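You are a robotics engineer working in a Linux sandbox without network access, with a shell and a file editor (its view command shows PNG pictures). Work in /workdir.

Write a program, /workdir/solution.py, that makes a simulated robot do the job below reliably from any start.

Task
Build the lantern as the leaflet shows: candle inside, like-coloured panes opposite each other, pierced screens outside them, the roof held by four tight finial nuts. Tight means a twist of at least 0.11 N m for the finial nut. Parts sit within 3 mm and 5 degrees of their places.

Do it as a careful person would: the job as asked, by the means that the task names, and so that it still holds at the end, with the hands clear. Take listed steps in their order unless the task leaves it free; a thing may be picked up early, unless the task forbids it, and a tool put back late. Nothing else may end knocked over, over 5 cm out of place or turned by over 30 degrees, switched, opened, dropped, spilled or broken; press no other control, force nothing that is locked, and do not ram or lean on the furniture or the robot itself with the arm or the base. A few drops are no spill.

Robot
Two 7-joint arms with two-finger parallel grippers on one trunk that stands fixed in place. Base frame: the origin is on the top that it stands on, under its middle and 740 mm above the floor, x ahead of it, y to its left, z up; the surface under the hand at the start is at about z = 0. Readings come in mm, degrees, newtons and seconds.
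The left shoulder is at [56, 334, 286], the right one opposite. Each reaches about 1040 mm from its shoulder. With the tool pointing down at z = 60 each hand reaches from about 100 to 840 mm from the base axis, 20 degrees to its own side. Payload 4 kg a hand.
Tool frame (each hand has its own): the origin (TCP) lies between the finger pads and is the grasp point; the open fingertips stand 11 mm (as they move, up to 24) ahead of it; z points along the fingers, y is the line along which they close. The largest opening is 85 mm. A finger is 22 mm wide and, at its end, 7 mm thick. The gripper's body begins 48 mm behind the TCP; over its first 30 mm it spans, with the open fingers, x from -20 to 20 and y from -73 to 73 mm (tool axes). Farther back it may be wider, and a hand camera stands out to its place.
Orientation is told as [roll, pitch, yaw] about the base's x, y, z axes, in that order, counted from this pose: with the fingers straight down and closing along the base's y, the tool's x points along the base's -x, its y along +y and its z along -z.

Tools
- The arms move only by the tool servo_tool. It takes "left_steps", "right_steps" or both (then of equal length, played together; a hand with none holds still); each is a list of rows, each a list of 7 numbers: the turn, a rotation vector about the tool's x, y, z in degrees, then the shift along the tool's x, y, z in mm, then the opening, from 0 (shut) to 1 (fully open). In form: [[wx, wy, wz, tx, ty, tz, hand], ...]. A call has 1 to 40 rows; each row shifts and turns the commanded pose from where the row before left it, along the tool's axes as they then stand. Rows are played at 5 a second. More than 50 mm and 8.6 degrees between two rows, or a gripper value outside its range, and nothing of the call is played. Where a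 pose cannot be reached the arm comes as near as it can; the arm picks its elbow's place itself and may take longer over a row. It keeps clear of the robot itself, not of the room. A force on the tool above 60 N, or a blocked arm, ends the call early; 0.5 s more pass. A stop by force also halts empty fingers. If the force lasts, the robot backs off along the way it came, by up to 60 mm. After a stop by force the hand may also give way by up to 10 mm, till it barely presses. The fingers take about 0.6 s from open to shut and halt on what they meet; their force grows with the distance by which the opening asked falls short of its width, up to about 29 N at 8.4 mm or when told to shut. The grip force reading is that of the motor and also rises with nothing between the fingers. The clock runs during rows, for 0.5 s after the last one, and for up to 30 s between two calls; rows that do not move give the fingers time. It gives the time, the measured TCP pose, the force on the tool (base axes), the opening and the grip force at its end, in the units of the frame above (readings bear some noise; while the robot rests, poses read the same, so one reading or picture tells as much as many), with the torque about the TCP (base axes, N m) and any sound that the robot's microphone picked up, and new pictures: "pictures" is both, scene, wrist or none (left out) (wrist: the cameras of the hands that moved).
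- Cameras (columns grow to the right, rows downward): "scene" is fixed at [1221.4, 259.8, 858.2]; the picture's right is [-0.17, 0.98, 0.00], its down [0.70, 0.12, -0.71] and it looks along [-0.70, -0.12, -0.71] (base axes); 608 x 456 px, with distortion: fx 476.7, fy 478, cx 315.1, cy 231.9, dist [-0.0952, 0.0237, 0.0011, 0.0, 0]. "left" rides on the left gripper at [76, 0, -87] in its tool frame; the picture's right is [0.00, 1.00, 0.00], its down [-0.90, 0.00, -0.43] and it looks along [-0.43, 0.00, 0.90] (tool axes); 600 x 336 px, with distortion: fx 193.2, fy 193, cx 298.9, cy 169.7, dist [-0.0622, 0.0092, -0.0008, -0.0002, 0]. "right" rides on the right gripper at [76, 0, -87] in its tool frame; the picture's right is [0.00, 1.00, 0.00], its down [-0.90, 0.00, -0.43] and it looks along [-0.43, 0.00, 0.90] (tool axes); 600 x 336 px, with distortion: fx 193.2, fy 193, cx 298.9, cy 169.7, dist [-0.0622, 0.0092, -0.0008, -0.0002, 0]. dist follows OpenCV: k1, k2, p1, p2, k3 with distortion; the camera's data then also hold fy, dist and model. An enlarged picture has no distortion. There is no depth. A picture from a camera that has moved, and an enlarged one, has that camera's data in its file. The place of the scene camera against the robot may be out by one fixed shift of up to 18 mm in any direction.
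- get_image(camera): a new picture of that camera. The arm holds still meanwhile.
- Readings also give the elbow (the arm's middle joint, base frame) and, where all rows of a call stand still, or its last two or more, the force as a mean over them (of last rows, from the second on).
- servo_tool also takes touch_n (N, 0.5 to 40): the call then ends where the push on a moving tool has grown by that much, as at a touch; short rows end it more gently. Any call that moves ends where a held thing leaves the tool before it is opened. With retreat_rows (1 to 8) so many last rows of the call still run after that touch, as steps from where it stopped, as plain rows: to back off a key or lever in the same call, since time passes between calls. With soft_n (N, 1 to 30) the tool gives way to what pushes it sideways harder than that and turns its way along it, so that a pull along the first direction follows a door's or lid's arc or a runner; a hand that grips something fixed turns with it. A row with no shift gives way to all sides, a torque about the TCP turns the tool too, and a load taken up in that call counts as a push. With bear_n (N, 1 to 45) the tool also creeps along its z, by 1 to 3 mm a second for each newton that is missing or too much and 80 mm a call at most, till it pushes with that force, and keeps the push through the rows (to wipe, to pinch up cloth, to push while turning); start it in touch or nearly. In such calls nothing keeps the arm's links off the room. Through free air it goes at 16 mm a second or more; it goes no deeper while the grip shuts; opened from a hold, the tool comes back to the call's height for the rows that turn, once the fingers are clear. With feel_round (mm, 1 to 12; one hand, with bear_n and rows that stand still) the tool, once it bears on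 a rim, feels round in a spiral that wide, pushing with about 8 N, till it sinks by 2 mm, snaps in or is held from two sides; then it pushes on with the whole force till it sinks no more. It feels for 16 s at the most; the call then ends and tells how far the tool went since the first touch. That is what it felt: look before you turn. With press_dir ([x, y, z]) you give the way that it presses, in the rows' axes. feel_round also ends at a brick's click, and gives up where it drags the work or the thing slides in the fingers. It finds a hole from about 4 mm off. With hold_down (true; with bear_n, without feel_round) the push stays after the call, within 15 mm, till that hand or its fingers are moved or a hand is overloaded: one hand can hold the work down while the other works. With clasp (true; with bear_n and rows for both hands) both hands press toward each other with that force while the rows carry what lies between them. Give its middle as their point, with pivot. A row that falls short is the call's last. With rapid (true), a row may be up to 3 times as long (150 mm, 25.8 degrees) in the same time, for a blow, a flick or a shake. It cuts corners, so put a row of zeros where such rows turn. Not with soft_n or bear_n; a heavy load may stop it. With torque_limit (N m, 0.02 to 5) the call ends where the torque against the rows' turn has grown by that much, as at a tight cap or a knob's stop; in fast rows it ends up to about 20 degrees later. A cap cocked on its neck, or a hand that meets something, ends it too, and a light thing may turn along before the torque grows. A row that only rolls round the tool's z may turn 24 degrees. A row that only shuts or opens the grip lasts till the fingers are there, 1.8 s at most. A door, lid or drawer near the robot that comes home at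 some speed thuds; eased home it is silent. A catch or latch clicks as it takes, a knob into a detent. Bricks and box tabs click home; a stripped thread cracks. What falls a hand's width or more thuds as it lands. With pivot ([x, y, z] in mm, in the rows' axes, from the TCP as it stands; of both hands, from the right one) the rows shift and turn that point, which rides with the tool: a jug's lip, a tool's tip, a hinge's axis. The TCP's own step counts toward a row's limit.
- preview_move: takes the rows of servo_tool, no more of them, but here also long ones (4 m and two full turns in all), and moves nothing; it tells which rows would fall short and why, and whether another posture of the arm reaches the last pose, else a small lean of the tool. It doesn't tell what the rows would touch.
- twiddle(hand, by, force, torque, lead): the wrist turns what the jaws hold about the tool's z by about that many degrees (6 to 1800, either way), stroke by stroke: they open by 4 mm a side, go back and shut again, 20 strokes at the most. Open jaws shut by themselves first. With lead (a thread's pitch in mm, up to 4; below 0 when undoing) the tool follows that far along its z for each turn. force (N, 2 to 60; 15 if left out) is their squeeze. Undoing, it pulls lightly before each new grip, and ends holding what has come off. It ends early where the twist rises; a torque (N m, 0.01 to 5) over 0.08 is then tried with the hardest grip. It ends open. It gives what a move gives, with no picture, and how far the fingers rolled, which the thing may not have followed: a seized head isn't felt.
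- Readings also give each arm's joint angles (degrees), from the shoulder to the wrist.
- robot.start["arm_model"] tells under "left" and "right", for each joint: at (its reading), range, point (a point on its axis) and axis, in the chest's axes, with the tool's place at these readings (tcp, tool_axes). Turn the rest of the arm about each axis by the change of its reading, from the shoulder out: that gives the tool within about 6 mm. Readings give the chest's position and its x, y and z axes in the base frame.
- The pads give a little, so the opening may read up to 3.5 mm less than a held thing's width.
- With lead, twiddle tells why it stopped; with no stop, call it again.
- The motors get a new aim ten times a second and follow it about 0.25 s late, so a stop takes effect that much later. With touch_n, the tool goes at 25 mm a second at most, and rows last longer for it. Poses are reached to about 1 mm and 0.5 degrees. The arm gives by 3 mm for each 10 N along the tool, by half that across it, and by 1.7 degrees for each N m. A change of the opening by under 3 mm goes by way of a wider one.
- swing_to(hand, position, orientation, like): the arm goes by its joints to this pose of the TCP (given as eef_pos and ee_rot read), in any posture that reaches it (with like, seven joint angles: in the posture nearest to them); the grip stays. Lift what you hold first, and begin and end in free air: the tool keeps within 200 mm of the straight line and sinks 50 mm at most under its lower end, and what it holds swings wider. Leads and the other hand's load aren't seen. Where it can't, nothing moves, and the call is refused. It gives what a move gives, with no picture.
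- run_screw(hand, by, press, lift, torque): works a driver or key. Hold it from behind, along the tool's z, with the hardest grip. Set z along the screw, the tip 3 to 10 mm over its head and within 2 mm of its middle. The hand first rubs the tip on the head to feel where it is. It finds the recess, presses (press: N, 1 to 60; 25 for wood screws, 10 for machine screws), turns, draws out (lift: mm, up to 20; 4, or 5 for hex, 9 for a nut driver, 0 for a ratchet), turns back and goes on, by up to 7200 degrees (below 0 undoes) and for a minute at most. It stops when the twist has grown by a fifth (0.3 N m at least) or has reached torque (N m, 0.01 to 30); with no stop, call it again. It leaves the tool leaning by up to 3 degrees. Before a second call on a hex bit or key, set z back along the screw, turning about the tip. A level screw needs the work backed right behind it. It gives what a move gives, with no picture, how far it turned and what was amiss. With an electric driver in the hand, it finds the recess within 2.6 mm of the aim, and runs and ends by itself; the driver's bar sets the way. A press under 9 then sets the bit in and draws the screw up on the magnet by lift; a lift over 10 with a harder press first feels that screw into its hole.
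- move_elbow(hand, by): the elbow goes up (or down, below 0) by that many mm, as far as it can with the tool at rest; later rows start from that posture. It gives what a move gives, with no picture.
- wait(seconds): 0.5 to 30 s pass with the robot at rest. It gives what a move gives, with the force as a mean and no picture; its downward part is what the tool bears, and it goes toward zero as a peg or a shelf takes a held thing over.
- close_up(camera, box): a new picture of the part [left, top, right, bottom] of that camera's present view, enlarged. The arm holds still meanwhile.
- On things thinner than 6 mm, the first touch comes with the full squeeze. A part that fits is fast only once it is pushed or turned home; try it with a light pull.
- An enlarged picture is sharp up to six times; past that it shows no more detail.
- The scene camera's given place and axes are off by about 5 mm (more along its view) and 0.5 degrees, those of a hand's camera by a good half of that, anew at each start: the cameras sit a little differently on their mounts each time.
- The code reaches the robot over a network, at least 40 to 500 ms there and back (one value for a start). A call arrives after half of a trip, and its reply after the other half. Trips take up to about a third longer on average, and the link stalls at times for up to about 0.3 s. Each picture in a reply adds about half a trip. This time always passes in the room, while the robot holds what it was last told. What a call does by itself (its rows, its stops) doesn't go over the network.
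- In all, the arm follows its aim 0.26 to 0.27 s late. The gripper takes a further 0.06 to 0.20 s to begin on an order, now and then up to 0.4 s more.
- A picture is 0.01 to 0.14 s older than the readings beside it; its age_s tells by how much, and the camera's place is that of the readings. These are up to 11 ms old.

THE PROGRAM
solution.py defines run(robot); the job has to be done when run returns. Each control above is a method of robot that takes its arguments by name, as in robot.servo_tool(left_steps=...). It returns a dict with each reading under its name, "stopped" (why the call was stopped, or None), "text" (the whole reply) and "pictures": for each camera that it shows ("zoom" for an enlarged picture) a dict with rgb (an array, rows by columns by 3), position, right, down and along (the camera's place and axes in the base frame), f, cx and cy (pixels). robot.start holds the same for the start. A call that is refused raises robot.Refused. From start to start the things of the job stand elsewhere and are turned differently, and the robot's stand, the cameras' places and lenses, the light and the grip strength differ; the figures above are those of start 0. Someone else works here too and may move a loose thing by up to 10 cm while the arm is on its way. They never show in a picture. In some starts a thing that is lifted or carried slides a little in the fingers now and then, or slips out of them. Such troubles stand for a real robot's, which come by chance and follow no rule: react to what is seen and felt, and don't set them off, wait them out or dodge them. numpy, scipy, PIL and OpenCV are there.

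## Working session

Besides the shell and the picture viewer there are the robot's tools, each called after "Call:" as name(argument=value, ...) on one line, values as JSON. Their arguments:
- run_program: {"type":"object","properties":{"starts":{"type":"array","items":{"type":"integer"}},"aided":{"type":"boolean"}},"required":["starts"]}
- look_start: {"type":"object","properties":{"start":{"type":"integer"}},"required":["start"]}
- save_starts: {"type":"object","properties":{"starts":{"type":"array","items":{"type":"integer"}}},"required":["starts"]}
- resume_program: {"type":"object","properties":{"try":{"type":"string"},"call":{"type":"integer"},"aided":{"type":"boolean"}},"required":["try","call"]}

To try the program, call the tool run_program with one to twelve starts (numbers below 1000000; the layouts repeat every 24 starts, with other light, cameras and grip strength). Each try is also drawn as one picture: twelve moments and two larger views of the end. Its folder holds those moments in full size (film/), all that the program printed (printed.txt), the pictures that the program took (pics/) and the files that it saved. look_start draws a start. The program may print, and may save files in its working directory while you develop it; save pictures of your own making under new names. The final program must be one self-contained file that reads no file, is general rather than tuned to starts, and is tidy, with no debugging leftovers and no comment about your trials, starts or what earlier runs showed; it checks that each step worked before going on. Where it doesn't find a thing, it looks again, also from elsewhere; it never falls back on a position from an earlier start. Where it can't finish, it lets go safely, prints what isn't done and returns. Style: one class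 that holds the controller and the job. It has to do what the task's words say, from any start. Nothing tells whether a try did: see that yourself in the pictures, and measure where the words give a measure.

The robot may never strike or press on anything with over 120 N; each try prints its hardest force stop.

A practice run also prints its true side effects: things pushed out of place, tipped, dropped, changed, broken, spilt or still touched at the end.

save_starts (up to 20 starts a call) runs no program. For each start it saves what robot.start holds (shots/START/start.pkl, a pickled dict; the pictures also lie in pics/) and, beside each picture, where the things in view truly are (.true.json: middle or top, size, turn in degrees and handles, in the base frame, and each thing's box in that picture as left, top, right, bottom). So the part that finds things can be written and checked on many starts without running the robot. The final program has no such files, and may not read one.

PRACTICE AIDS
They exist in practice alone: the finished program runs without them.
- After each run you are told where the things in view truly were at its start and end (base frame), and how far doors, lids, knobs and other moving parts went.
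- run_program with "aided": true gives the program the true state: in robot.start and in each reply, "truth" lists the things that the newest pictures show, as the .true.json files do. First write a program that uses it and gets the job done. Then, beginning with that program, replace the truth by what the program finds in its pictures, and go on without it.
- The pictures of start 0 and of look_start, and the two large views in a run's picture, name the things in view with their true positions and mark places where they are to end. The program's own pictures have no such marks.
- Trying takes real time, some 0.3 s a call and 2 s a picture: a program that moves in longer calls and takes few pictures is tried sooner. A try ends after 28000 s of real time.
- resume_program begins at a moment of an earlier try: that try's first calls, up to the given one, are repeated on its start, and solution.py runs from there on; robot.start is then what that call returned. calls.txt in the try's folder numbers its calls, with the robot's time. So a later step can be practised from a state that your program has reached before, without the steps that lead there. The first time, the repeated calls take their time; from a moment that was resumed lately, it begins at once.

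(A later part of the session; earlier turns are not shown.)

Call:
run_program(starts=[4,8,12,14], aided=true)

```text
start 4: the program ran to its end; ended at 399 s after 155 calls; force stops 0; side effects: none; picture: runs/020_start4/film.png
truly, at the start (base frame, mm): lantern frame middle [355.0, 122.0, 80.0], turned -1.0 degrees; pierced screen middle [226.0, -207.0, 70.0], turned -41.0 degrees; pierced screen middle [260.0, -167.0, 70.0], turned -41.0 degrees; pierced screen middle [294.0, -128.0, 70.0], turned -41.0 degrees; pierced screen middle [328.0, -89.0, 70.0], turned -41.0 degrees; orange pane middle [129.0, -120.0, 70.0], turned -41.0 degrees; purple pane middle [163.0, -81.0, 70.0], turned -41.0 degrees; orange pane middle [197.0, -42.0, 70.0], turned -41.0 degrees; purple pane middle [231.0, -3.0, 70.0], turned -41.0 degrees; pillar candle middle [747.0, 410.0, 22.0], turned 129.0 degrees; lantern roof middle [535.0, 264.0, 48.0], turned 14.0 degrees; finial nut middle [500.0, -19.0, 15.0], turned -126.0 degrees; finial nut middle [695.0, 93.0, 15.0], turned -139.0 degrees; finial nut middle [676.0, 198.0, 23.0], turned 17.0 degrees; finial nut middle [757.0, 177.0, 15.0], turned 29.0 degrees; lantern sheet board middle [229.0, -104.0, 15.0], turned 49.0 degrees
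truly, at the end (base frame, mm): lantern frame middle [355.0, 122.0, 80.0], turned -1.0 degrees; pierced screen middle [223.0, -208.0, 70.0], turned -42.0 degrees; pierced screen middle [257.0, -169.0, 70.0], turned -42.0 degrees; pierced screen middle [292.0, -130.0, 70.0], turned -42.0 degrees; pierced screen middle [324.0, -94.0, 70.0], turned -42.0 degrees; orange pane middle [125.0, -122.0, 70.0], turned -42.0 degrees; purple pane middle [160.0, -84.0, 70.0], turned -42.0 degrees; orange pane middle [304.0, 124.0, 80.0], turned -91.0 degrees; purple pane middle [230.0, -6.0, 70.0], turned -42.0 degrees; pillar candle middle [355.0, 120.0, 61.0], turned 121.0 degrees; lantern roof middle [535.0, 264.0, 48.0], turned 14.0 degrees; finial nut middle [500.0, -19.0, 15.0], turned -126.0 degrees; finial nut middle [695.0, 93.0, 15.0], turned -139.0 degrees; finial nut middle [676.0, 198.0, 23.0], turned 17.0 degrees; finial nut middle [757.0, 177.0, 15.0], turned 29.0 degrees; lantern leaflet middle [417.0, 527.0, 133.0], turned 47.0 degrees
TROUBLE 109 the screen slid in the fingers
TROUBLE 124 the screen slid in the fingers
TROUBLE 138 the screen slid in the fingers
TROUBLE 152 the screen slid in the fingers
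Not done: screen 1, the roof, x 155 calls

start 8: the program ran to its end; ended at 620 s after 203 calls; force stops 0; side effects: none; picture: runs/020_start8/film.png
truly, at the start (base frame, mm): lantern frame middle [453.0, 92.0, 80.0], turned -133.0 degrees; pierced screen middle [230.0, -208.0, 70.0], turned -42.0 degrees; pierced screen middle [265.0, -169.0, 70.0], turned -42.0 degrees; pierced screen middle [300.0, -131.0, 70.0], turned -42.0 degrees; pierced screen middle [334.0, -92.0, 70.0], turned -42.0 degrees; orange pane middle [134.0, -120.0, 70.0], turned -42.0 degrees; purple pane middle [169.0, -81.0, 70.0], turned -42.0 degrees; orange pane middle [204.0, -43.0, 70.0], turned -42.0 degrees; purple pane middle [239.0, -4.0, 70.0], turned -42.0 degrees; pillar candle middle [720.0, 445.0, 22.0], turned 135.0 degrees; lantern roof middle [543.0, 302.0, 48.0], turned -134.0 degrees; finial nut middle [534.0, -25.0, 15.0], turned 72.0 degrees; finial nut middle [700.0, 122.0, 15.0], turned 17.0 degrees; finial nut middle [676.0, 249.0, 23.0], turned -148.0 degrees; finial nut middle [756.0, 167.0, 15.0], turned -146.0 degrees; lantern leaflet middle [436.0, 523.0, 133.0], turned 51.0 degrees
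truly, at the end (base frame, mm): lantern frame middle [451.0, 98.0, 80.0], turned -133.0 degrees; pierced screen middle [229.0, -208.0, 70.0], turned -42.0 degrees; pierced screen middle [264.0, -170.0, 70.0], turned -42.0 degrees; pierced screen middle [299.0, -131.0, 70.0], turned -42.0 degrees; pierced screen middle [409.0, 137.0, 80.0], turned -133.0 degrees; orange pane middle [134.0, -120.0, 70.0], turned -42.0 degrees; purple pane middle [169.0, -82.0, 70.0], turned -42.0 degrees; orange pane middle [414.0, 132.0, 80.0], turned -133.0 degrees; purple pane middle [239.0, -5.0, 70.0], turned -42.0 degrees; pillar candle middle [450.0, 97.0, 61.0], turned 143.0 degrees; lantern roof middle [452.0, 97.0, 186.0], turned -133.0 degrees; finial nut middle [434.0, 165.0, 164.0], turned 12.0 degrees; finial nut middle [700.0, 122.0, 15.0], turned 17.0 degrees; finial nut middle [676.0, 249.0, 23.0], turned -148.0 degrees; finial nut middle [756.0, 167.0, 15.0], turned -146.0 degrees; lantern roof board middle [611.0, 293.0, 4.0], turned 46.0 degrees
The lantern is built. 203 calls

start 12: the program ran to its end; ended at 952 s after 373 calls; force stops 1, the hardest at 60 N; side effects: none; picture: runs/020_start12/film.png
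truly, at the start (base frame, mm): lantern frame middle [307.0, 173.0, 80.0], turned 25.0 degrees; pierced screen middle [222.0, -201.0, 70.0], turned -46.0 degrees; pierced screen middle [260.0, -165.0, 70.0], turned -46.0 degrees; pierced screen middle [297.0, -128.0, 70.0], turned -46.0 degrees; pierced screen middle [334.0, -92.0, 70.0], turned -46.0 degrees; orange pane middle [132.0, -107.0, 70.0], turned -46.0 degrees; purple pane middle [170.0, -71.0, 70.0], turned -46.0 degrees; orange pane middle [207.0, -34.0, 70.0], turned -46.0 degrees; purple pane middle [244.0, 2.0, 70.0], turned -46.0 degrees; pillar candle middle [684.0, 481.0, 43.0], turned 93.0 degrees; lantern roof middle [544.0, 272.0, 48.0], turned -134.0 degrees; finial nut middle [454.0, 22.0, 15.0], turned -172.0 degrees; finial nut middle [686.0, 97.0, 15.0], turned -136.0 degrees; finial nut middle [735.0, 158.0, 15.0], turned 176.0 degrees; finial nut middle [787.0, 260.0, 23.0], turned 1.0 degrees; lantern leaflet middle [441.0, 531.0, 133.0], turned 31.0 degrees
truly, at the end (base frame, mm): lantern frame middle [466.0, 77.0, 80.0], turned 44.0 degrees; pierced screen middle [222.0, -201.0, 70.0], turned -46.0 degrees; pierced screen middle [260.0, -165.0, 70.0], turned -46.0 degrees; pierced screen middle [297.0, -128.0, 70.0], turned -46.0 degrees; pierced screen middle [426.0, 119.0, 80.0], turned -136.0 degrees; orange pane middle [132.0, -107.0, 70.0], turned -46.0 degrees; purple pane middle [170.0, -71.0, 70.0], turned -46.0 degrees; orange pane middle [430.0, 114.0, 80.0], turned -136.0 degrees; purple pane middle [244.0, 2.0, 70.0], turned -46.0 degrees; pillar candle middle [415.0, 38.0, 42.0], turned 125.0 degrees; lantern roof middle [466.0, 76.0, 186.0], turned -136.0 degrees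; finial nut middle [467.0, 153.0, 164.0], turned -148.0 degrees; finial nut middle [588.0, 173.0, 19.0], turned -90.0 degrees; finial nut middle [735.0, 158.0, 15.0], turned 176.0 degrees; finial nut middle [787.0, 260.0, 23.0], turned 1.0 degrees; lantern roof board middle [612.0, 263.0, 4.0], turned 46.0 degrees
TROUBLE 197 the lantern was not found
TROUBLE 265 row 22 steps farther than a row can; nothing moved
The lantern is built. 373 calls

start 14: the program ran to its end; ended at 685 s after 195 calls; force stops 0; side effects: none; picture: runs/020_start14/film.png
truly, at the start (base frame, mm): lantern frame middle [352.0, 130.0, 80.0], turned 123.0 degrees; pierced screen middle [253.0, -228.0, 70.0], turned -53.0 degrees; pierced screen middle [295.0, -196.0, 70.0], turned -53.0 degrees; pierced screen middle [336.0, -165.0, 70.0], turned -53.0 degrees; pierced screen middle [378.0, -134.0, 70.0], turned -53.0 degrees; orange pane middle [176.0, -123.0, 70.0], turned -53.0 degrees; purple pane middle [217.0, -92.0, 70.0], turned -53.0 degrees; orange pane middle [258.0, -61.0, 70.0], turned -53.0 degrees; purple pane middle [300.0, -29.0, 70.0], turned -53.0 degrees; pillar candle middle [737.0, 432.0, 43.0], turned -118.0 degrees; lantern roof middle [565.0, 194.0, 48.0], turned 141.0 degrees; finial nut middle [650.0, 69.0, 23.0], turned -57.0 degrees; finial nut middle [685.0, 86.0, 23.0], turned 41.0 degrees; finial nut middle [761.0, 137.0, 23.0], turned 42.0 degrees; finial nut middle [768.0, 369.0, 15.0], turned 46.0 degrees; lantern sheet board middle [277.0, -128.0, 15.0], turned 37.0 degrees
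truly, at the end (base frame, mm): lantern frame middle [354.0, 148.0, 80.0], turned 124.0 degrees; pierced screen middle [253.0, -228.0, 70.0], turned -53.0 degrees; pierced screen middle [294.0, -196.0, 70.0], turned -53.0 degrees; pierced screen middle [336.0, -165.0, 70.0], turned -53.0 degrees; pierced screen middle [322.0, 196.0, 80.0], turned -146.0 degrees; orange pane middle [175.0, -123.0, 70.0], turned -53.0 degrees; purple pane middle [217.0, -92.0, 70.0], turned -53.0 degrees; orange pane middle [326.0, 190.0, 80.0], turned -146.0 degrees; purple pane middle [300.0, -29.0, 70.0], turned -53.0 degrees; pillar candle middle [354.0, 149.0, 61.0], turned -130.0 degrees; lantern roof middle [355.0, 147.0, 186.0], turned 124.0 degrees; finial nut middle [230.0, 332.0, 11.0], turned 45.0 degrees; finial nut middle [685.0, 86.0, 23.0], turned 41.0 degrees; finial nut middle [761.0, 137.0, 23.0], turned 42.0 degrees; finial nut middle [768.0, 369.0, 15.0], turned 46.0 degrees; lantern leaflet middle [466.0, 479.0, 133.0], turned 55.0 degrees
The lantern is built. 195 calls
```

```bash
cd /workdir; for s in 4 8 12 14; do echo == $s; grep -h -e HELD -e regard -e AFTER -e lower -e OFFSET -e GAP runs/020_start$s/out.txt | sed 's/truth-est//; s/  */ /g' | cut -c1-200 | awk '{printf "%s%s", $0, ($1=="HELD"||$1=="regard")?" |":"\n"}' | cut -c1-230; done | head -120
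```

```text
== 4
 HELD candle [-0.2 0.2 -0.4] yaw -0.9 tilt 90 90.0 | regard candle slid 0.7 | AFTER candle [-0.4 0.2 0.7] yaw -5.5 tilt 90 87.7
 regard candle slid 9.9 | AFTER candle [-9.8 -0.3 -3. ] yaw 0.9 tilt 47 50.8
 HELD candle [-2.1 -0.2 9.9] yaw 1.2 tilt 4 0.1 | HELD candle [-2.1 -0.2 9.9] yaw 1.2 tilt 4 0.1 | regard candle slid 8.0 | AFTER candle [-0.4 -0.2 2. ] yaw 2.7 tilt 4 4.2
 lower 2.2
 HELD orange pane [ 0.6 -0.1 0.3] yaw 0.0 tilt 0 0.1 | regard orange pane slid 0.4 | AFTER orange pane [ 0.6 -0.1 0.7] yaw 0.0 tilt 0 0.1
 HELD orange pane [1.1 0.3 0.5] yaw 0.2 tilt 0 0.2 | HELD orange pane [1.1 0.3 0.5] yaw 0.2 tilt 0 0.2 | regard orange pane slid 0.1 | AFTER orange pane [1.1 0.3 0.6] yaw 0.2 tilt 0 0.2
 HELD screen [ 0.7 0.2 -0.3] yaw 0.3 tilt 1 0.3 | regard screen slid 9.2 | AFTER screen [ 0.8 0.2 -9.5] yaw 0.3 tilt 1 0.3
 lower -4.5
 HELD screen [ 0. -0.1 -0.7] yaw 0.3 tilt 1 0.3 | regard screen slid 9.0 | AFTER screen [ 0. -0.1 -9.7] yaw 0.3 tilt 1 0.3
 lower -3.4
 HELD screen [-0.2 0.4 0.2] yaw -0.5 tilt 1 0.2 | regard screen slid 8.8 | AFTER screen [-0.2 0.4 -8.6] yaw -0.5 tilt 1 0.2
 lower -4.3
 HELD screen [0. 0. 0.5] yaw -0.3 tilt 1 0.3 | regard screen slid 9.3 | AFTER screen [ 0. 0. -8.8] yaw -0.3 tilt 1 0.3
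 lower -3.6
== 8
 HELD candle [-0.3 -0.2 0.7] yaw 0.5 tilt 90 90.0 | regard candle slid 0.9 | AFTER candle [ 0. -0.2 1.8] yaw 1.7 tilt 90 87.9
 regard candle slid 1.3 | AFTER candle [-1.4 -0.1 -0.3] yaw -3.2 tilt 47 47.3
 HELD candle [-0.3 0.3 0.9] yaw 0.4 tilt 0 0.1 | HELD candle [-0.3 0.3 0.9] yaw 0.4 tilt 0 0.1 | regard candle slid 0.4 | AFTER candle [-0.4 0.3 1. ] yaw 2.2 tilt 0 0.4
 lower 2.5
 HELD orange pane [ 0.8 0.4 -0.4] yaw 0.2 tilt 1 0.2 | regard orange pane slid 2.0 | AFTER orange pane [0.8 0.4 1.6] yaw 0.2 tilt 1 0.2
 HELD orange pane [ 0.2 -0.1 1.9] yaw -0.4 tilt 0 0.0 | HELD orange pane [ 0.2 -0.1 1.9] yaw -0.4 tilt 0 0.0 | regard orange pane slid 0.1 | AFTER orange pane [ 0.2 -0.1 2. ] yaw -0.4 tilt 0 0.0
 HELD screen [ 0.2 -0.1 0. ] yaw 0.3 tilt 1 0.4 | regard screen slid 1.2 | AFTER screen [ 0.2 -0.1 1.2] yaw 0.3 tilt 1 0.4
 HELD screen [-0.3 0.1 0.9] yaw 0.4 tilt 0 0.1 | HELD screen [-0.3 0.1 0.9] yaw 0.4 tilt 0 0.1 | regard screen slid 0.2 | AFTER screen [-0.3 0.1 0.8] yaw 0.4 tilt 0 0.1
 HELD roof [-0.6 0.4 0.1] yaw 0.2 tilt 0 0.1 | regard roof slid 0.8 | AFTER roof [0.1 0.4 0.4] yaw 0.2 tilt 0 0.1
 HELD roof [0.1 0.6 0.3] yaw 0.4 tilt 0 0.0 | HELD roof [0.1 0.6 0.3] yaw 0.4 tilt 0 0.0 | regard roof slid 0.6 | AFTER roof [-0.2 0.6 0.7] yaw 0.3 tilt 0 0.0
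 lower 0.9
 HELD nut [ 1.1 0.2 -0.1] yaw -2.0 tilt 0 0.2 | regard nut slid 0.4 | AFTER nut [1.1 0.2 0.3] yaw -2.0 tilt 0 0.2
 HELD nut [ 0.7 -0.4 0.5] yaw -1.5 tilt 0 0.2 | HELD nut [ 0.7 -0.4 0.5] yaw -1.5 tilt 0 0.2 | HELD nut [ 0.7 -0.4 0.5] yaw -1.5 tilt 0 0.2 | regard nut slid 1.4 | AFTER nut [ 0.7 -0.4 -0.9] yaw -1.5 tilt 0 0.2
OFFSET (2.5, 0) [447.5 170.5 154.5]
 lower 4.4
GAP -1.8155931074839486 {'stopped': 'stopped in row 3 (left hand): it sank and bears again, or is held from two sides; the commanded pose is now the measured one', 't': 310.3, 'the left tool went sinc
 HELD nut [ 1.1 -0.2 -1.3] yaw -1.6 tilt 1 0.2 | HELD nut [ 1.1 -0.2 -1.3] yaw -1.6 tilt 1 0.2 | HELD nut [ 1.1 -0.2 -1.3] yaw -1.6 tilt 1 0.2 | regard nut slid 0.2 | AFTER nut [ 1.1 -0.2 -1.1] yaw -1.6 tilt 1 0.2
OFFSET (0, 0) [440.7 166. 154.5]
 lower 4.6
GAP 4.531543962660976 {'stopped': None, 't': 336.9, 'the left tool went since the first touch': [-0.4, -1.4, 0.0]}
 HELD nut [ 0.9 0.1 -1.1] yaw -2.0 tilt 1 0.2 | HELD nut [ 0.9 0.1 -1.1] yaw -2.0 tilt 1 0.2 | HELD nut [ 0.9 0.1 -1.1] yaw -2.0 tilt 1 0.2 | regard nut slid 0.2 | AFTER nut [ 0.9 0.1 -1.3] yaw -2.0 tilt 1 0.2
OFFSET (0, -3) [441.7 168.1 154.5]
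 lower 4.7
GAP 4.303901777024123 {'stopped': None, 't': 363.6, 'the left tool went since the first touch': [-1.2, 0.3, 0.1]}
 HELD nut [ 0.9 0.7 -1.2] yaw -2.1 tilt 1 0.4 | HELD nut [ 0.2 0. -1.2] yaw -2.1 tilt 1 0.4 | HELD nut [ 0.2 0. -1.2] yaw -2.1 tilt 1 0.4 | regard nut slid 0.2 | AFTER nut [ 0.2 0. -1. ] yaw -2.1 tilt 1 0.4
OFFSET (-2, 2) [439.5 162.8 154.5]
 lower 4.8
GAP -1.1845189781564613 {'stopped': 'stopped in row 3 (left hand): it sank and bears again, or is held from two sides; the commanded pose is now the measured one', 't': 385.9, 'the left tool went sinc
 HELD nut [ 1.1 0.1 -0.2] yaw -1.9 tilt 1 0.1 | HELD nut [ 1.1 0.1 -0.2] yaw -1.9 tilt 1 0.1 | HELD nut [ 1.1 0.1 -0.2] yaw -1.9 tilt 1 0.1 | regard nut slid 0.2 | AFTER nut [ 1.1 0.1 -0.3] yaw -1.9 tilt 1 0.1
OFFSET (0, 0) [439.2 165.8 154.5]
 lower 4.7
GAP -1.4431728121457468 {'stopped': 'stopped in row 3 (left hand): it sank and bears again, or is held from two sides; the commanded pose is now the measured one', 't': 407.1, 'the left tool went sinc
== 12
 HELD candle [-0.1 0.4 -0.1] yaw 3.0 tilt 0 0.2 | regard candle slid 1.2 | AFTER candle [-0.2 0.4 1.1] yaw -6.8 tilt 0 0.2
 HELD candle [0.7 0.3 1.3] yaw -6.7 tilt 0 0.2 | HELD candle [0.7 0.3 1.3] yaw -6.7 tilt 0 0.2 | regard candle slid 0.2 | AFTER candle [0.8 0.3 1.2] yaw 5.6 tilt 0 0.0
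 lower 1.2
 HELD orange pane [ 1.1 -0.1 -0.1] yaw -0.4 tilt 0 0.1 | regard orange pane slid 2.5 | AFTER orange pane [ 1.1 -0.1 2.4] yaw -0.4 tilt 0 0.1
 HELD orange pane [0.6 0.7 3.2] yaw 0.3 tilt 0 0.2 | HELD orange pane [0.6 0.7 2.2] yaw 0.3 tilt 0 0.2 | regard orange pane slid 2.3 | AFTER orange pane [ 0.6 0.7 -0.1] yaw 0.3 tilt 0 0.2
 HELD screen [ 0.1 -0.1 -0.4] yaw 0.4 tilt 1 0.2 | regard screen slid 1.1 | AFTER screen [ 0.1 -0.1 0.7] yaw 0.4 tilt 1 0.2
 HELD screen [-0.1 0.6 1. ] yaw 0.2 tilt 0 0.1 | HELD screen [-0.1 0.6 1. ] yaw 0.2 tilt 0 0.1 | regard screen slid 0.2 | AFTER screen [-0.1 0.6 1.2] yaw 0.2 tilt 0 0.1
 HELD roof [0.1 0.5 1. ] yaw -0.5 tilt 0 0.1 | regard roof slid 0.4 | AFTER roof [0.1 0.5 0.8] yaw -0.6 tilt 0 0.1
 HELD roof [0.4 0.4 0.9] yaw 0.2 tilt 0 0.1 | HELD roof [-0.5 0. 0.9] yaw 0.2 tilt 0 0.1 | regard roof slid 0.4 | AFTER roof [-0.2 0. 1. ] yaw 0.1 tilt 0 0.1
 lower 1.0
 HELD nut [ 1.1 -0.4 0.1] yaw 7.0 tilt 0 0.2 | regard nut slid 0.3 | AFTER nut [ 1.1 -0.4 0.4] yaw 7.0 tilt 0 0.2
 HELD nut [ 1.1 0.5 -0. ] yaw 7.2 tilt 0 0.3 | HELD nut [ 1.1 0.5 -0. ] yaw 7.2 tilt 0 0.3 | HELD nut [ 1.1 0.5 -0. ] yaw 7.2 tilt 0 0.3 | regard nut slid 0.2 | AFTER nut [ 1.1 0.5 -0.2] yaw 7.2 tilt 0 0.3
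OFFSET (2.5, 0) [332.7 247.2 154.5]
 lower 5.7
GAP -0.40896741312488416 {'stopped': 'stopped in row 3 (left hand): it sank and bears again, or is held from two sides; the commanded pose is now the measured one', 't': 277.7, 'the left tool went sin
 HELD nut [2.2 0.2 2.8] yaw -1.8 tilt 24 0.3 | HELD nut [-0.4 -0.4 -0.5] yaw -0.0 tilt 0 0.2 | regard nut slid 0.9 | AFTER nut [-0.4 -0.4 0.5] yaw -0.0 tilt 0 0.2
 HELD nut [-0. -0.3 1.2] yaw -0.0 tilt 0 0.3 | HELD nut [0.2 0. 1.1] yaw -0.0 tilt 0 0.1 | HELD nut [0.2 0. 1.1] yaw -0.0 tilt 0 0.1 | HELD nut [0.2 0. 1.1] yaw -0.0 tilt 0 0.1 | regard nut slid 0.7 | AFTER nut [0.2 0. 0.3] yaw -0
OFFSET (2.5, 0) [472.5 136.9 154.5]
 lower 29.5
GAP 27.413436007136255 {'stopped': None, 't': 529.0, 'the left tool went since the first touch': [5.3, 5.8, -1.8], 'stops so far': '1, the hardest at 60 N'}
 HELD nut [-0.6 0.2 -0.2] yaw 0.3 tilt 13 0.1 | HELD nut [-0.6 0.2 -0.2] yaw 0.3 tilt 13 0.1 | HELD nut [-0.6 0.2 -0.2] yaw 0.3 tilt 13 0.1 | regard nut slid 1.4 | AFTER nut [-0.6 0.2 -1.6] yaw 0.3 tilt 13 0.1
OFFSET (0, 0) [469.3 139.3 154.5]
 lower 27.9
GAP 25.2702712476287 {'stopped': None, 't': 552.6, 'the left tool went since the first touch': [1.4, 3.5, -2.6], 'stops so far': '1, the hardest at 60 N'}
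 HELD nut [-0.8 -0.2 -1.7] yaw 0.2 tilt 23 0.3 | HELD nut [-0.8 -0.2 -1.7] yaw -0.8 tilt 23 0.3 | HELD nut [-0.8 -0.2 -1.7] yaw -0.8 tilt 23 0.3 | regard nut slid 2.3 | AFTER nut [-0.8 -0.2 -4. ] yaw -0.8 tilt 23 0.3
OFFSET (0, -3) [466.8 145.2 154.5]
 lower 26.3
GAP 25.204959323711904 {'stopped': None, 't': 577.2, 'the left tool went since the first touch': [4.1, 0.0, -1.3], 'stops so far': '1, the hardest at 60 N'}
 HELD nut [-0. -0.3 -4.5] yaw -0.6 tilt 23 0.2 | HELD nut [-0. -0.3 -4.5] yaw -0.6 tilt 23 0.2 | HELD nut [-0. -0.3 -4.5] yaw -0.6 tilt 23 0.2 | regard nut slid 0.1 | AFTER nut [-0. -0.3 -4.6] yaw -0.6 tilt 23 0.2
OFFSET (-2, 2) [468.1 143.7 154.5]
 lower 25.3
GAP 20.448316328898642 {'stopped': None, 't': 601.2, 'the left tool went since the first touch': [12.5, -2.7, -5.0], 'stops so far': '1, the hardest at 60 N'}
 HELD nut [-0.7 0.2 -4.2] yaw -0.1 tilt 24 0.4 | HELD nut [-0.7 0.2 -4.2] yaw -0.1 tilt 24 0.4 | HELD nut [-0.7 0.2 -4.2] yaw -0.1 tilt 24 0.4 | regard nut slid 0.2 | AFTER nut [-0.7 0.2 -4.3] yaw -0.1 tilt 24 0.4
OFFSET (0, 0) [467.6 146.8 154.5]
 lower 26.5
GAP 21.87478123115602 {'stopped': None, 't': 626.0, 'the left tool went since the first touch': [2.9, -0.4, -4.3], 'stops so far': '1, the hardest at 60 N'}
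== 14
 HELD candle [0.2 0.3 0.3] yaw 2.0 tilt 0 0.1 | regard candle slid 1.4 | AFTER candle [-0. 0.3 1.7] yaw 2.4 tilt 0 0.1
 HELD candle [-0.6 -0. 1.4] yaw 1.6 tilt 0 0.0 | HELD candle [-0.6 -0. 1.4] yaw 1.6 tilt 0 0.0 | regard candle slid 0.6 | AFTER candle [-0.9 -0. 1.6] yaw 1.3 tilt 0 0.2
 lower 1.6
 HELD orange pane [0.1 0.6 0.1] yaw -0.5 tilt 0 0.2 | regard orange pane slid 0.7 | AFTER orange pane [0.1 0.6 0.8] yaw -0.5 tilt 0 0.2
 HELD orange pane [ 0. -0.2 1.2] yaw -0.1 tilt 0 0.2 | HELD orange pane [ 0. -0.2 1.2] yaw -0.1 tilt 0 0.2 | regard orange pane slid 0.1 | AFTER orange pane [ 0. -0.2 1.3] yaw -0.1 tilt 0 0.2
 HELD screen [ 0.9 0.1 -0.1] yaw -0.1 tilt 1 0.5 | regard screen slid 0.0 | AFTER screen [ 0.9 0.1 -0.1] yaw -0.1 tilt 1 0.5
 HELD screen [ 0.7 -0.3 0.4] yaw -0.1 tilt 0 0.1 | HELD screen [ 0.7 -0.3 0.4] yaw -0.1 tilt 0 0.1 | regard screen slid 0.1 | AFTER screen [ 0.7 -0.3 0.3] yaw -0.1 tilt 0 0.1
 HELD roof [ 0.3 -0.3 0.4] yaw -0.1 tilt 0 0.1 | regard roof slid 0.6 | AFTER roof [ 0.5 -0.3 0.8] yaw -0.1 tilt 0 0.1
 HELD roof [ 0.8 -0.3 1.8] yaw -2.0 tilt 0 0.2 | HELD roof [ 0.8 -0.3 1.8] yaw -2.0 tilt 0 0.2 | regard roof slid 1.8 | AFTER roof [ 0.5 -0.3 0.1] yaw -0.1 tilt 0 0.2
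 lower 0.7
 HELD nut [0.5 0.4 0.5] yaw 3.0 tilt 0 0.2 | regard nut slid 0.2 | AFTER nut [0.5 0.4 0.2] yaw 3.0 tilt 0 0.2
 HELD nut [ 0.4 -0.2 -0.2] yaw 3.8 tilt 0 0.2 | HELD nut [ 0.4 -0.2 -0.2] yaw 3.8 tilt 0 0.2 | HELD nut [ 0.4 -0.2 -0.2] yaw 3.8 tilt 0 0.2 | regard nut slid 0.6 | AFTER nut [ 0.4 -0.2 0.5] yaw 3.8 tilt 0 0.2
OFFSET (2.5, 0) [366.4 207.4 154.5]
 lower 5.7
GAP -0.5175827751672273 {'stopped': 'stopped in row 3 (left hand): it sank and bears again, or is held from two sides; the commanded pose is now the measured one', 't': 313.8, 'the left tool went sinc
 HELD nut [0.1 0.3 0.1] yaw 3.9 tilt 1 0.0 | HELD nut [0.1 0.3 0.1] yaw 3.9 tilt 1 0.0 | HELD nut [0.1 0.3 0.1] yaw 3.9 tilt 1 0.0 | regard nut slid 0.1 | AFTER nut [ 0.1 0.3 -0. ] yaw 3.9 tilt 1 0.0
OFFSET (0, 0) [365. 207.2 154.5]
 lower -0.4
GAP -1.9325634281894963 {'stopped': None, 't': 341.1, 'the left tool went since the first touch': [6.0, 7.2, -1.5]}
 HELD nut [ 0.5 -0.2 -1.3] yaw 5.7 tilt 1 0.2 | HELD nut [ 0.5 -0.2 -1.3] yaw 5.7 tilt 1 0.2 | HELD nut [ 0.5 -0.2 -1.3] yaw 5.7 tilt 1 0.2 | regard nut slid 1.0 | AFTER nut [ 0.5 -0.2 -0.3] yaw 5.7 tilt 1 0.2
OFFSET (0, -3) [362.3 212.3 154.5]
 lower 5.9
GAP -4.6258160101040176 {'stopped': 'stopped in row 3 (left hand): it sank and bears again, or is held from two sides; the commanded pose is now the measured one', 't': 361.6, 'the left tool went sinc
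 HELD nut [ 1.3 0.5 -0. ] yaw 5.6 tilt 1 0.1 | HELD nut [ 1.3 0.5 -0. ] yaw 5.6 tilt 1 0.1 | HELD nut [ 1.3 0.5 -0. ] yaw 5.6 tilt 1 0.1 | regard nut slid 0.1 | AFTER nut [1.3 0.5 0.1] yaw 5.6 tilt 1 0.1
OFFSET (-2, 2) [355.9 213.1 154.5]
 lower 6.6
GAP -4.40769245460757 {'stopped': 'stopped in row 3 (left hand): it sank and bears again, or is held from two sides; the commanded pose is now the measured one', 't': 379.2, 'the left tool went since 
 HELD nut [ 0.9 -0.1 -0.1] yaw 5.5 tilt 1 0.0 | HELD nut [ 0.9 -0.1 -0.1] yaw 5.5 tilt 1 0.0 | HELD nut [ 0.9 -0.1 -0.1] yaw 5.5 tilt 1 0.0 | regard nut slid 0.0 | AFTER nut [ 0.9 -0.1 -0.1] yaw 5.5 tilt 1 0.0
OFFSET (0, 0) [357.7 215.8 154.5]
 lower 6.5
GAP -4.617666908203603 {'stopped': 'stopped in row 3 (left hand): it sank and bears again, or is held from two sides; the commanded pose is now the measured one', 't': 398.8, 'the left tool went since
```

```bash
cd /workdir && ls && wc -l src/* && cat src/a_head.py src/a2_parts.py src/b_motion.py
```

```text
__pycache__
base.py
chk.py
collect.py
ex.py
geo1.pkl
geo1.py
lg.py
mk.py
mont.py
mot.py
pics
runs
shots
show.py
solution.py
src
src_v1
start0
tab.py
      0 src/__pycache__
    126 src/a2_parts.py
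     88 src/a_head.py
    187 src/b_motion.py
    174 src/c_vision.py
     18 src/col.py
     27 src/col2.py
    140 src/d_find.py
     10 src/data.py
      7 src/dev.py
    141 src/e_handle.py
    241 src/f_job.py
     72 src/trace.py
     27 src/x_nut.py
   1258 totalwc: src/__pycache__: Is a directory
```

```bash
cd /workdir && cat src/c_vision.py src/d_find.py
```

```text
    # ---- Reading pictures ----

    def project(self, view, points):
        seen = carry(inv(view.tool @ self.mount[view.hand]), points)
        return seen[..., :2] / np.maximum(seen[..., 2:], 1) * view.focus + view.middle

    def eye(self, view):
        return place_of(view.tool @ self.mount[view.hand])

    @staticmethod
    def tint(view, colour=None):
        """How much each pixel is of a colour, from 0 to 1; without one, its log brightness."""
        if not hasattr(view, "tints"):
            rgb = cv2.GaussianBlur(view.rgb.astype(np.float32), (0, 0), 0.8)
            red, green, blue = np.log(rgb + 4).transpose(2, 0, 1)
            warm, yellow = red - green, green - blue
            excess = {"brass": np.minimum(yellow - 0.6 * warm - 0.36, 0.63 - warm),
                      "white": np.minimum(np.minimum(0.09 - warm, 0.2 - yellow), blue - 4.4),
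                      "orange": np.minimum(warm - 0.63, yellow),
                      "purple": -0.3 - yellow,
                      "yellow": (yellow - 0.5) / 2.5,
                      "steel": (0.45 - warm - yellow) / 3}
            view.tints = {name: np.clip(0.5 + value / 0.16, 0, 1) for name, value in excess.items()}
            view.tints["glass"] = view.tints["orange"] + view.tints["purple"]
            view.tints[None] = np.log(rgb + 20)
        return view.tints[colour]

    def share(self, views, colour, points):
        """At each point, the share of the views that show a colour there."""
        total, count = 0, 0.6
        for view in views:
            tint = self.tint(view, colour)
            pixels = self.project(view, points).astype(np.float32)
            shown, seen = (cv2.remap(image, pixels, None, cv2.INTER_LINEAR)
                           for image in (tint, np.ones_like(tint)))
            total, count = total + shown, count + seen
        return total / count

    def spot(self, views, kind, others):
        """Yields rough poses where a survey shows a kind of part, the likeliest first."""
        model = PARTS[kind]
        scores, yaws = np.full(TABLE.shape[:2], -1.0), np.zeros(TABLE.shape[:2])
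        for signs in model.signs:
            maps = [self.share(views, colour, TABLE + UP * points[0, 2]) for colour, points, _ in signs]
            for yaw in [0] if model.tilts else range(0, model.period, 4):
                score = np.zeros_like(scores)
                for shares, (_, points, weight) in zip(maps, signs):
                    for step in (carry(spin(yaw), points)[:, :2] / CELL).round().astype(int):
                        score += np.roll(shares, -step, (0, 1)) * (weight / len(points))
                yaws[score > scores] = yaw
                scores = np.maximum(scores, score)
        taken = [carry(other.pose, PARTS[other.kind].bulk) for other in others]
        taken += [self.leaflet, *[block(90, 90, 0, 1) + place for place in self.shoulder.values()]]
        while True:
            cells = ((np.concatenate(taken) - TABLE[0, 0])[:, :2] / CELL).round().astype(int)
            mask = np.zeros(scores.shape, bool)
            mask[tuple(np.clip(cells, 0, np.array(scores.shape) - 1).T)] = True
            scores[binary_dilation(mask, iterations=5)] = -1
            best = np.unravel_index(scores.argmax(), scores.shape)
            if scores[best] < 0.25:
                return
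            where = pose(TABLE[best] + UP * model.level) @ spin(yaws[best])
            taken = [carry(where, model.bulk)]
            yield where

    def spot_leaflet(self, views):
        """Points that fill the room over the largest white patch of the table."""
        white = binary_opening(self.share(views, "white", TABLE) > 0.5, iterations=2)
        labels, count = label(white)
        patch = np.zeros(white.shape, np.uint8)
        if count:
            cells = np.argwhere(labels == np.bincount(labels[white]).argmax())
            cv2.fillConvexPoly(patch, cv2.convexHull(cells[:, ::-1].astype(np.int32)), 1)
        feet = TABLE[::2, ::2][patch[::2, ::2] > 0]
        return np.concatenate([feet + UP * height for height in np.linspace(0, 265, 16)])

    def hidden(self, view, kind):
        """The pixels in which the fingers or their load hide a kind of part."""
        finger = np.concatenate([oblong(12, 4.5, finger_reach(view.width) + 1) + (0, view.width / 2 + 3.5, 0),
                                 oblong(12, 9, -20) + (0, view.width / 2 + 8, 0), oblong(20, 30, -48) + (0, 43, 0)])
        bodies = [finger, finger * (1, -1, 1)]
        if view.load and view.load.kind != kind:
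            bodies.append(carry(inv(view.load.hold), PARTS[view.load.kind].bulk))
        elif view.load and kind in SHEETS:
            bodies = []
        mask = np.zeros(view.rgb.shape[:2], np.uint8)
        for body in bodies:
            pixels = np.clip(self.project(view, carry(view.tool, body)), -9000, 9000).astype(np.int32)
            cv2.fillConvexPoly(mask, cv2.convexHull(pixels), 1)
        return mask

    def outline(self, view, kind, where):
        """Points on the edges that a part shows (in its own axes), and the normals to them in the picture."""
        model = PARTS[kind]
        pieces = model.edges[model.edges[:, 0, 2] < carry(inv(where), self.eye(view))[2]]
        if len(model.body):
            corners = self.project(view, carry(where, model.body)).astype(np.float32)
            hull = cv2.convexHull(corners, returnPoints=False).ravel()
            pieces = np.concatenate([pieces, dashes(model.body[hull], model.size[0] / 12)])
        ends = self.project(view, carry(where, pieces))
        inside = ((ends > 3) & (ends < np.array(view.rgb.shape[1::-1]) - 4)).all((1, 2))
        ends, pieces = ends[inside], pieces[inside]
        shown = self.hidden(view, kind)[tuple(ends[:, 0, ::-1].astype(int).T)] == 0
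        return pieces[shown].mean(1), unit(ends[shown, 1] - ends[shown, 0])[:, ::-1] * (1, -1)

    def gauge(self, view, kind, where):
        """Pixels to the mm at a part."""
        seen = carry(inv(view.tool @ self.mount[view.hand]) @ where, UP * PARTS[kind].size[2] * 0.7)
        return view.focus / max(seen[2], 50)

    @staticmethod
    def contrast(image, pixels, normals):
        """The step in a picture across rows of points; in a tint, only a step down counts."""
        inner, outer = (cv2.remap(image, (pixels + way * normals).astype(np.float32), None,
                                  cv2.INTER_LINEAR, borderMode=cv2.BORDER_REPLICATE) for way in (-1, 1))
        return norm(inner - outer, axis=-1) if image.ndim == 3 else np.maximum(inner - outer, 0)

    def search(self, views, kind, poses, shifts, step):
        """Of some poses, each moved by some shifts, the one whose edges the pictures show best."""
        scores = np.zeros((len(poses), len(shifts)))
        for view in views:
            reach = max(1, 0.6 * step * self.gauge(view, kind, poses[0]))
            image = cv2.GaussianBlur(self.tint(view, PARTS[kind].colour), (0, 0), 0.6 * reach)
            for score, where in zip(scores, poses):
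                points, normals = self.outline(view, kind, where)
                if len(points):
                    pixels = self.project(view, carry(where, points) + shifts[:, None])
                    score += np.tanh(2 * self.contrast(image, pixels, normals * reach)).sum(1) / (len(points) + 5)
        best, nudge = np.unravel_index(scores.argmax(), scores.shape)
        return pose(shifts[nudge]) @ poses[best]

    def trace(self, view, kind, where, reach):
        """Where the picture has a part's edges, up to so many mm from where they are expected."""
        points, normals = self.outline(view, kind, where)
        if not len(points):
            return points, normals, normals, 0
        gauge = self.gauge(view, kind, where)
        offsets = np.linspace(-1, 1, 41) * (reach * gauge + 0.5)
        pixels = self.project(view, carry(where, points)) + offsets[:, None, None] * normals
        steps = self.contrast(self.tint(view, PARTS[kind].colour), pixels, normals * max(0.8, 0.25 * gauge))
        best = steps.argmax(0)
        found = (steps.max(0) > 0.1) & (best > 0) & (best < 40)
        return points[found], normals[found] / gauge, pixels[best, range(len(best))][found], len(points)

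    def fit(self, views, kind, where, free, reaches=(1.5, 1, 0.8)):
        """Fits a part's pose to the edges in the pictures. free names the shifts (0 to 2)
        and turns (3 to 5) that it may take, and those of the camera on its mount (6 to 11)."""
        hand = views[0].hand
        for reach in reaches:
            traces = [self.trace(view, kind, where, reach) for view in views]
            centre, mount = carry(where, UP * PARTS[kind].size[2] / 2), self.mount[hand]

            def moved(values):
                change = np.zeros(12)
                change[free] = values
                self.mount[hand] = mount @ pose(change[6:9], change[9:])
                return pose(change[:3]) @ swing(centre, change[3:6]) @ where

            def misses(values):
                trial = moved(values)
                return np.concatenate([0.05 * values] + [
                    ((self.project(view, carry(trial, points)) - pixels) * normals).sum(1)
                    for view, (points, normals, pixels, _) in zip(views, traces)])

            where = moved(least_squares(misses, np.zeros(len(free)), loss="cauchy", f_scale=reach / 4,
                                        xtol=1e-3, ftol=1e-4).x)
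        return where

    def match(self, view, kind, where):
        """The share of a part's edges that a picture shows where a pose puts them."""
        points, normals, pixels, count = self.trace(view, kind, where, 2)
        misses = ((self.project(view, carry(where, points)) - pixels) * normals).sum(1)
        return (np.abs(misses) < 0.8).sum() / (count + 5)

    # ---- Finding things ----

    def sweep(self, hand, centres):
        """Pictures of the table from high over some places."""
        views = []
        for centre in centres:
            out = (centre - self.shoulder[hand]) * (1 - UP)
            eye = centre * (1 - UP) - unit(out) * (norm(out) - 500) / 6 + 470 * UP
            self.view_from(hand, eye)
            views.append(self.snap(hand, centre * (1 - UP), 190))
        return views

    def fan(self, hand, turn=0):
        return [self.shoulder[hand] + radius * heading(SIDE[hand] * (angle + turn)) for radius, angle in FAN]

    @staticmethod
    def underside(kind, where):
        """The height of a part's lowest point."""
        return carry(where, PARTS[kind].body if PARTS[kind].tilts else PARTS[kind].bulk)[:, 2].min()

    def resting(self, kind, place, tilt, yaw):
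        """The pose of a round part that rests on a place."""
        where = spin(yaw) @ pitch(tilt) @ shift(z=-PARTS[kind].size[2] / 2 if tilt > 45 else 0)
        return pose(place - UP * self.underside(kind, where)) @ where

    @staticmethod
    def middle(thing):
        return carry(thing.pose, UP * PARTS[thing.kind].size[2] / 2)

    @staticmethod
    def freedoms(kind, where):
        """The shifts and turns that a resting part shows."""
        return [0, 1] if len(PARTS[kind].body) and tilt_of(where) < 45 else [0, 1, 5]

    @staticmethod
    def align(kind, where, like):
        """Of the like poses of an upright part, the one that is turned least from another pose."""
        turn = bearing(like[:, 0]) - bearing(where[:, 0])
        return where @ spin(turn - wrap(turn, PARTS[kind].period))

    def snap_at(self, hand, thing, margin):
        size = PARTS[thing.kind].size
        if size[2] > 100:
            return self.snap(hand, carry(thing.pose, UP * min(size[2] - 10, 149)), 0.55 * size[0] + margin)
        return self.snap(hand, self.middle(thing), 0.62 * size.max() + margin)

    def locate_round(self, views, kind, centre):
        """The pose of a round part near a place: it may stand or lie, on the table or on a board."""
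        fits = []
        for tilt in PARTS[kind].tilts:
            for yaws in np.arange(0, 360, 15).reshape(4, -1) if tilt else [[0]]:
                where = self.search(views, kind, [self.resting(kind, centre, tilt, yaw) for yaw in yaws],
                                    lattice(span(21, 3), span(21, 3), (0, BOARD)), 3)
                where = self.fit(views, kind, where, [2, *self.freedoms(kind, where)], (6, 4.5, 3, 1.2))
                height = self.underside(kind, where)
                where = shift(z=BOARD * (height > BOARD / 2) - height) @ where
                fits.append(self.fit(views, kind, where, self.freedoms(kind, where), (2, 1.2, 0.8)))
        where = max(fits, key=lambda where: sum(self.match(view, kind, where) for view in views))
        if kind == "candle" and tilt_of(where) > 45:
            flame = lattice((0,), (-1, 1), range(70, 82, 2))
            where = max((where, where @ shift(z=65) @ pitch(180)),
                        key=lambda end: self.share(views, "brass", carry(end, flame)[None]).mean())
        return where

    def locate_square(self, views, kind, rough, calibrate):
        """The pose of an upright part with corners, from a rough one."""
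        step = 1 if kind in SHEETS else 2.5
        where = self.search(views, kind, [rough @ spin(angle) for angle in span(7, 1.2)],
                            lattice(span(6 * step, step), span(6 * step, step), (0,)), step)
        reaches = (7, 6, 5, 4, 3, 2, 1.2, 0.8) if calibrate else (2 * step, 1.5 * step, step, 1.2, 0.8)
        free = [0, 1, 5] + [2] * (kind == "roof") + MOUNT_FREEDOMS * calibrate
        return self.align(kind, self.fit(views, kind, where, free, reaches), rough)

    def inspect(self, hand, thing, turn=0):
        """Looks at a thing from near by and fits its pose; tells whether it is there.
        A hand's first sight of the frame also shows how its camera sits on its mount."""
        kind, centre, views = thing.kind, self.middle(thing) * (1 - UP), []
        for twist, out, aside, height in STATIONS.get(kind, NEAR):
            way = spin(bearing(centre - self.shoulder[hand]) + twist + turn)
            self.view_from(hand, centre + carry(way, (out, aside, height)), twist)
            views.append(self.snap_at(hand, thing, 12))
        mount, calibrate = self.mount[hand], kind == "frame" and hand not in self.calibrated
        if PARTS[kind].tilts:
            where, enough = self.locate_round(views, kind, centre), 0.46
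        else:
            where, enough = self.locate_square(views, kind, thing.pose, calibrate), 0.25 if kind == "rack" else 0.38
        matches = [self.match(view, kind, where) for view in views]
        if np.mean(matches) < enough or min(matches) < 0.6 * enough:
            self.mount[hand] = mount
            return False
        if calibrate:
            self.calibrated.add(hand)
        thing.pose, thing.views = where, views
        return True

    def find(self, hand, thing):
        """Finds a thing where it was last seen, or else round there, or else anywhere on the table."""
        if self.inspect(hand, thing):
            return
        racked = (*SHEETS, "rack") if thing.kind in SHEETS else ()
        last, others = thing.pose, [other for other in self.things if other is not thing and other.kind not in racked]
        for centres, reach, turn in ((self.middle(thing) + circle(80, 0, 4), 180, 25),
                                     (self.fan(hand, -4), 2000, -25), (self.fan(hand, 6), 2000, 50)):
            spots = self.spot(self.sweep(hand, centres), thing.kind, others)
            for where in islice((spot for spot in spots if norm(place_of(spot - last)) < reach), 2):
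                thing.pose = self.align(thing.kind, where, last)
                if self.inspect(hand, thing, turn):
                    return
        thing.pose = last
        raise RuntimeError(f"the {thing.kind} was not found")

    def confirm(self, hand, thing, slack=4, enough=0.3):
        """Takes a last look at a thing from where the hand is; tells whether it is still there."""
        kind, view = thing.kind, self.snap_at(hand, thing, 14)
        where = self.search([view], kind, [thing.pose], lattice(span(slack, 1), span(slack, 1), (0,)), 1.2)
        where = self.fit([view], kind, where, self.freedoms(kind, where))
        if self.match(view, kind, where) < enough:
            return False
        if thing.views and thing is not self.frame and norm(place_of(where - thing.pose)) < 2.5:
            where = self.fit([*thing.views, view], kind, where, self.freedoms(kind, where))
        thing.pose = where
        return True

    def regard(self, hand, holder=None):
        """Looks at a load between its fingers, notes how it sits now and gives how far it has slid."""
        thing, tool = self.load[holder or hand], self.tool(holder or hand)
        kind, expected = thing.kind, tool @ inv(thing.hold)
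        centre, size, free = IN_HAND[kind]
        view = self.snap(hand, carry(expected, centre) - 8 * UP, size)
        poses, shifts = [expected], -UP * np.arange(-3, 32, 0.7)[:, None]
        if kind == "candle":
            poses = [swing(place_of(tool), angle * tool[:3, 1]) @ expected for angle in span(24, 3)]
            shifts = lattice(span(9, 1.5), (0,), np.arange(-4.5, 24, 1.5)) @ tool[:3, :3].T
        where = self.search([view], kind, poses, shifts, 1.2 if len(free) == 1 else 2)
        where = self.fit([view], kind, where, free, (1, 0.6) if len(free) == 1 else (4, 2.5, 1.5, 1, 0.8))
        if self.match(view, kind, where) < 0.3:
            return 0
        self.seize(holder or hand, thing, where)
        return norm(place_of(where - expected))
```

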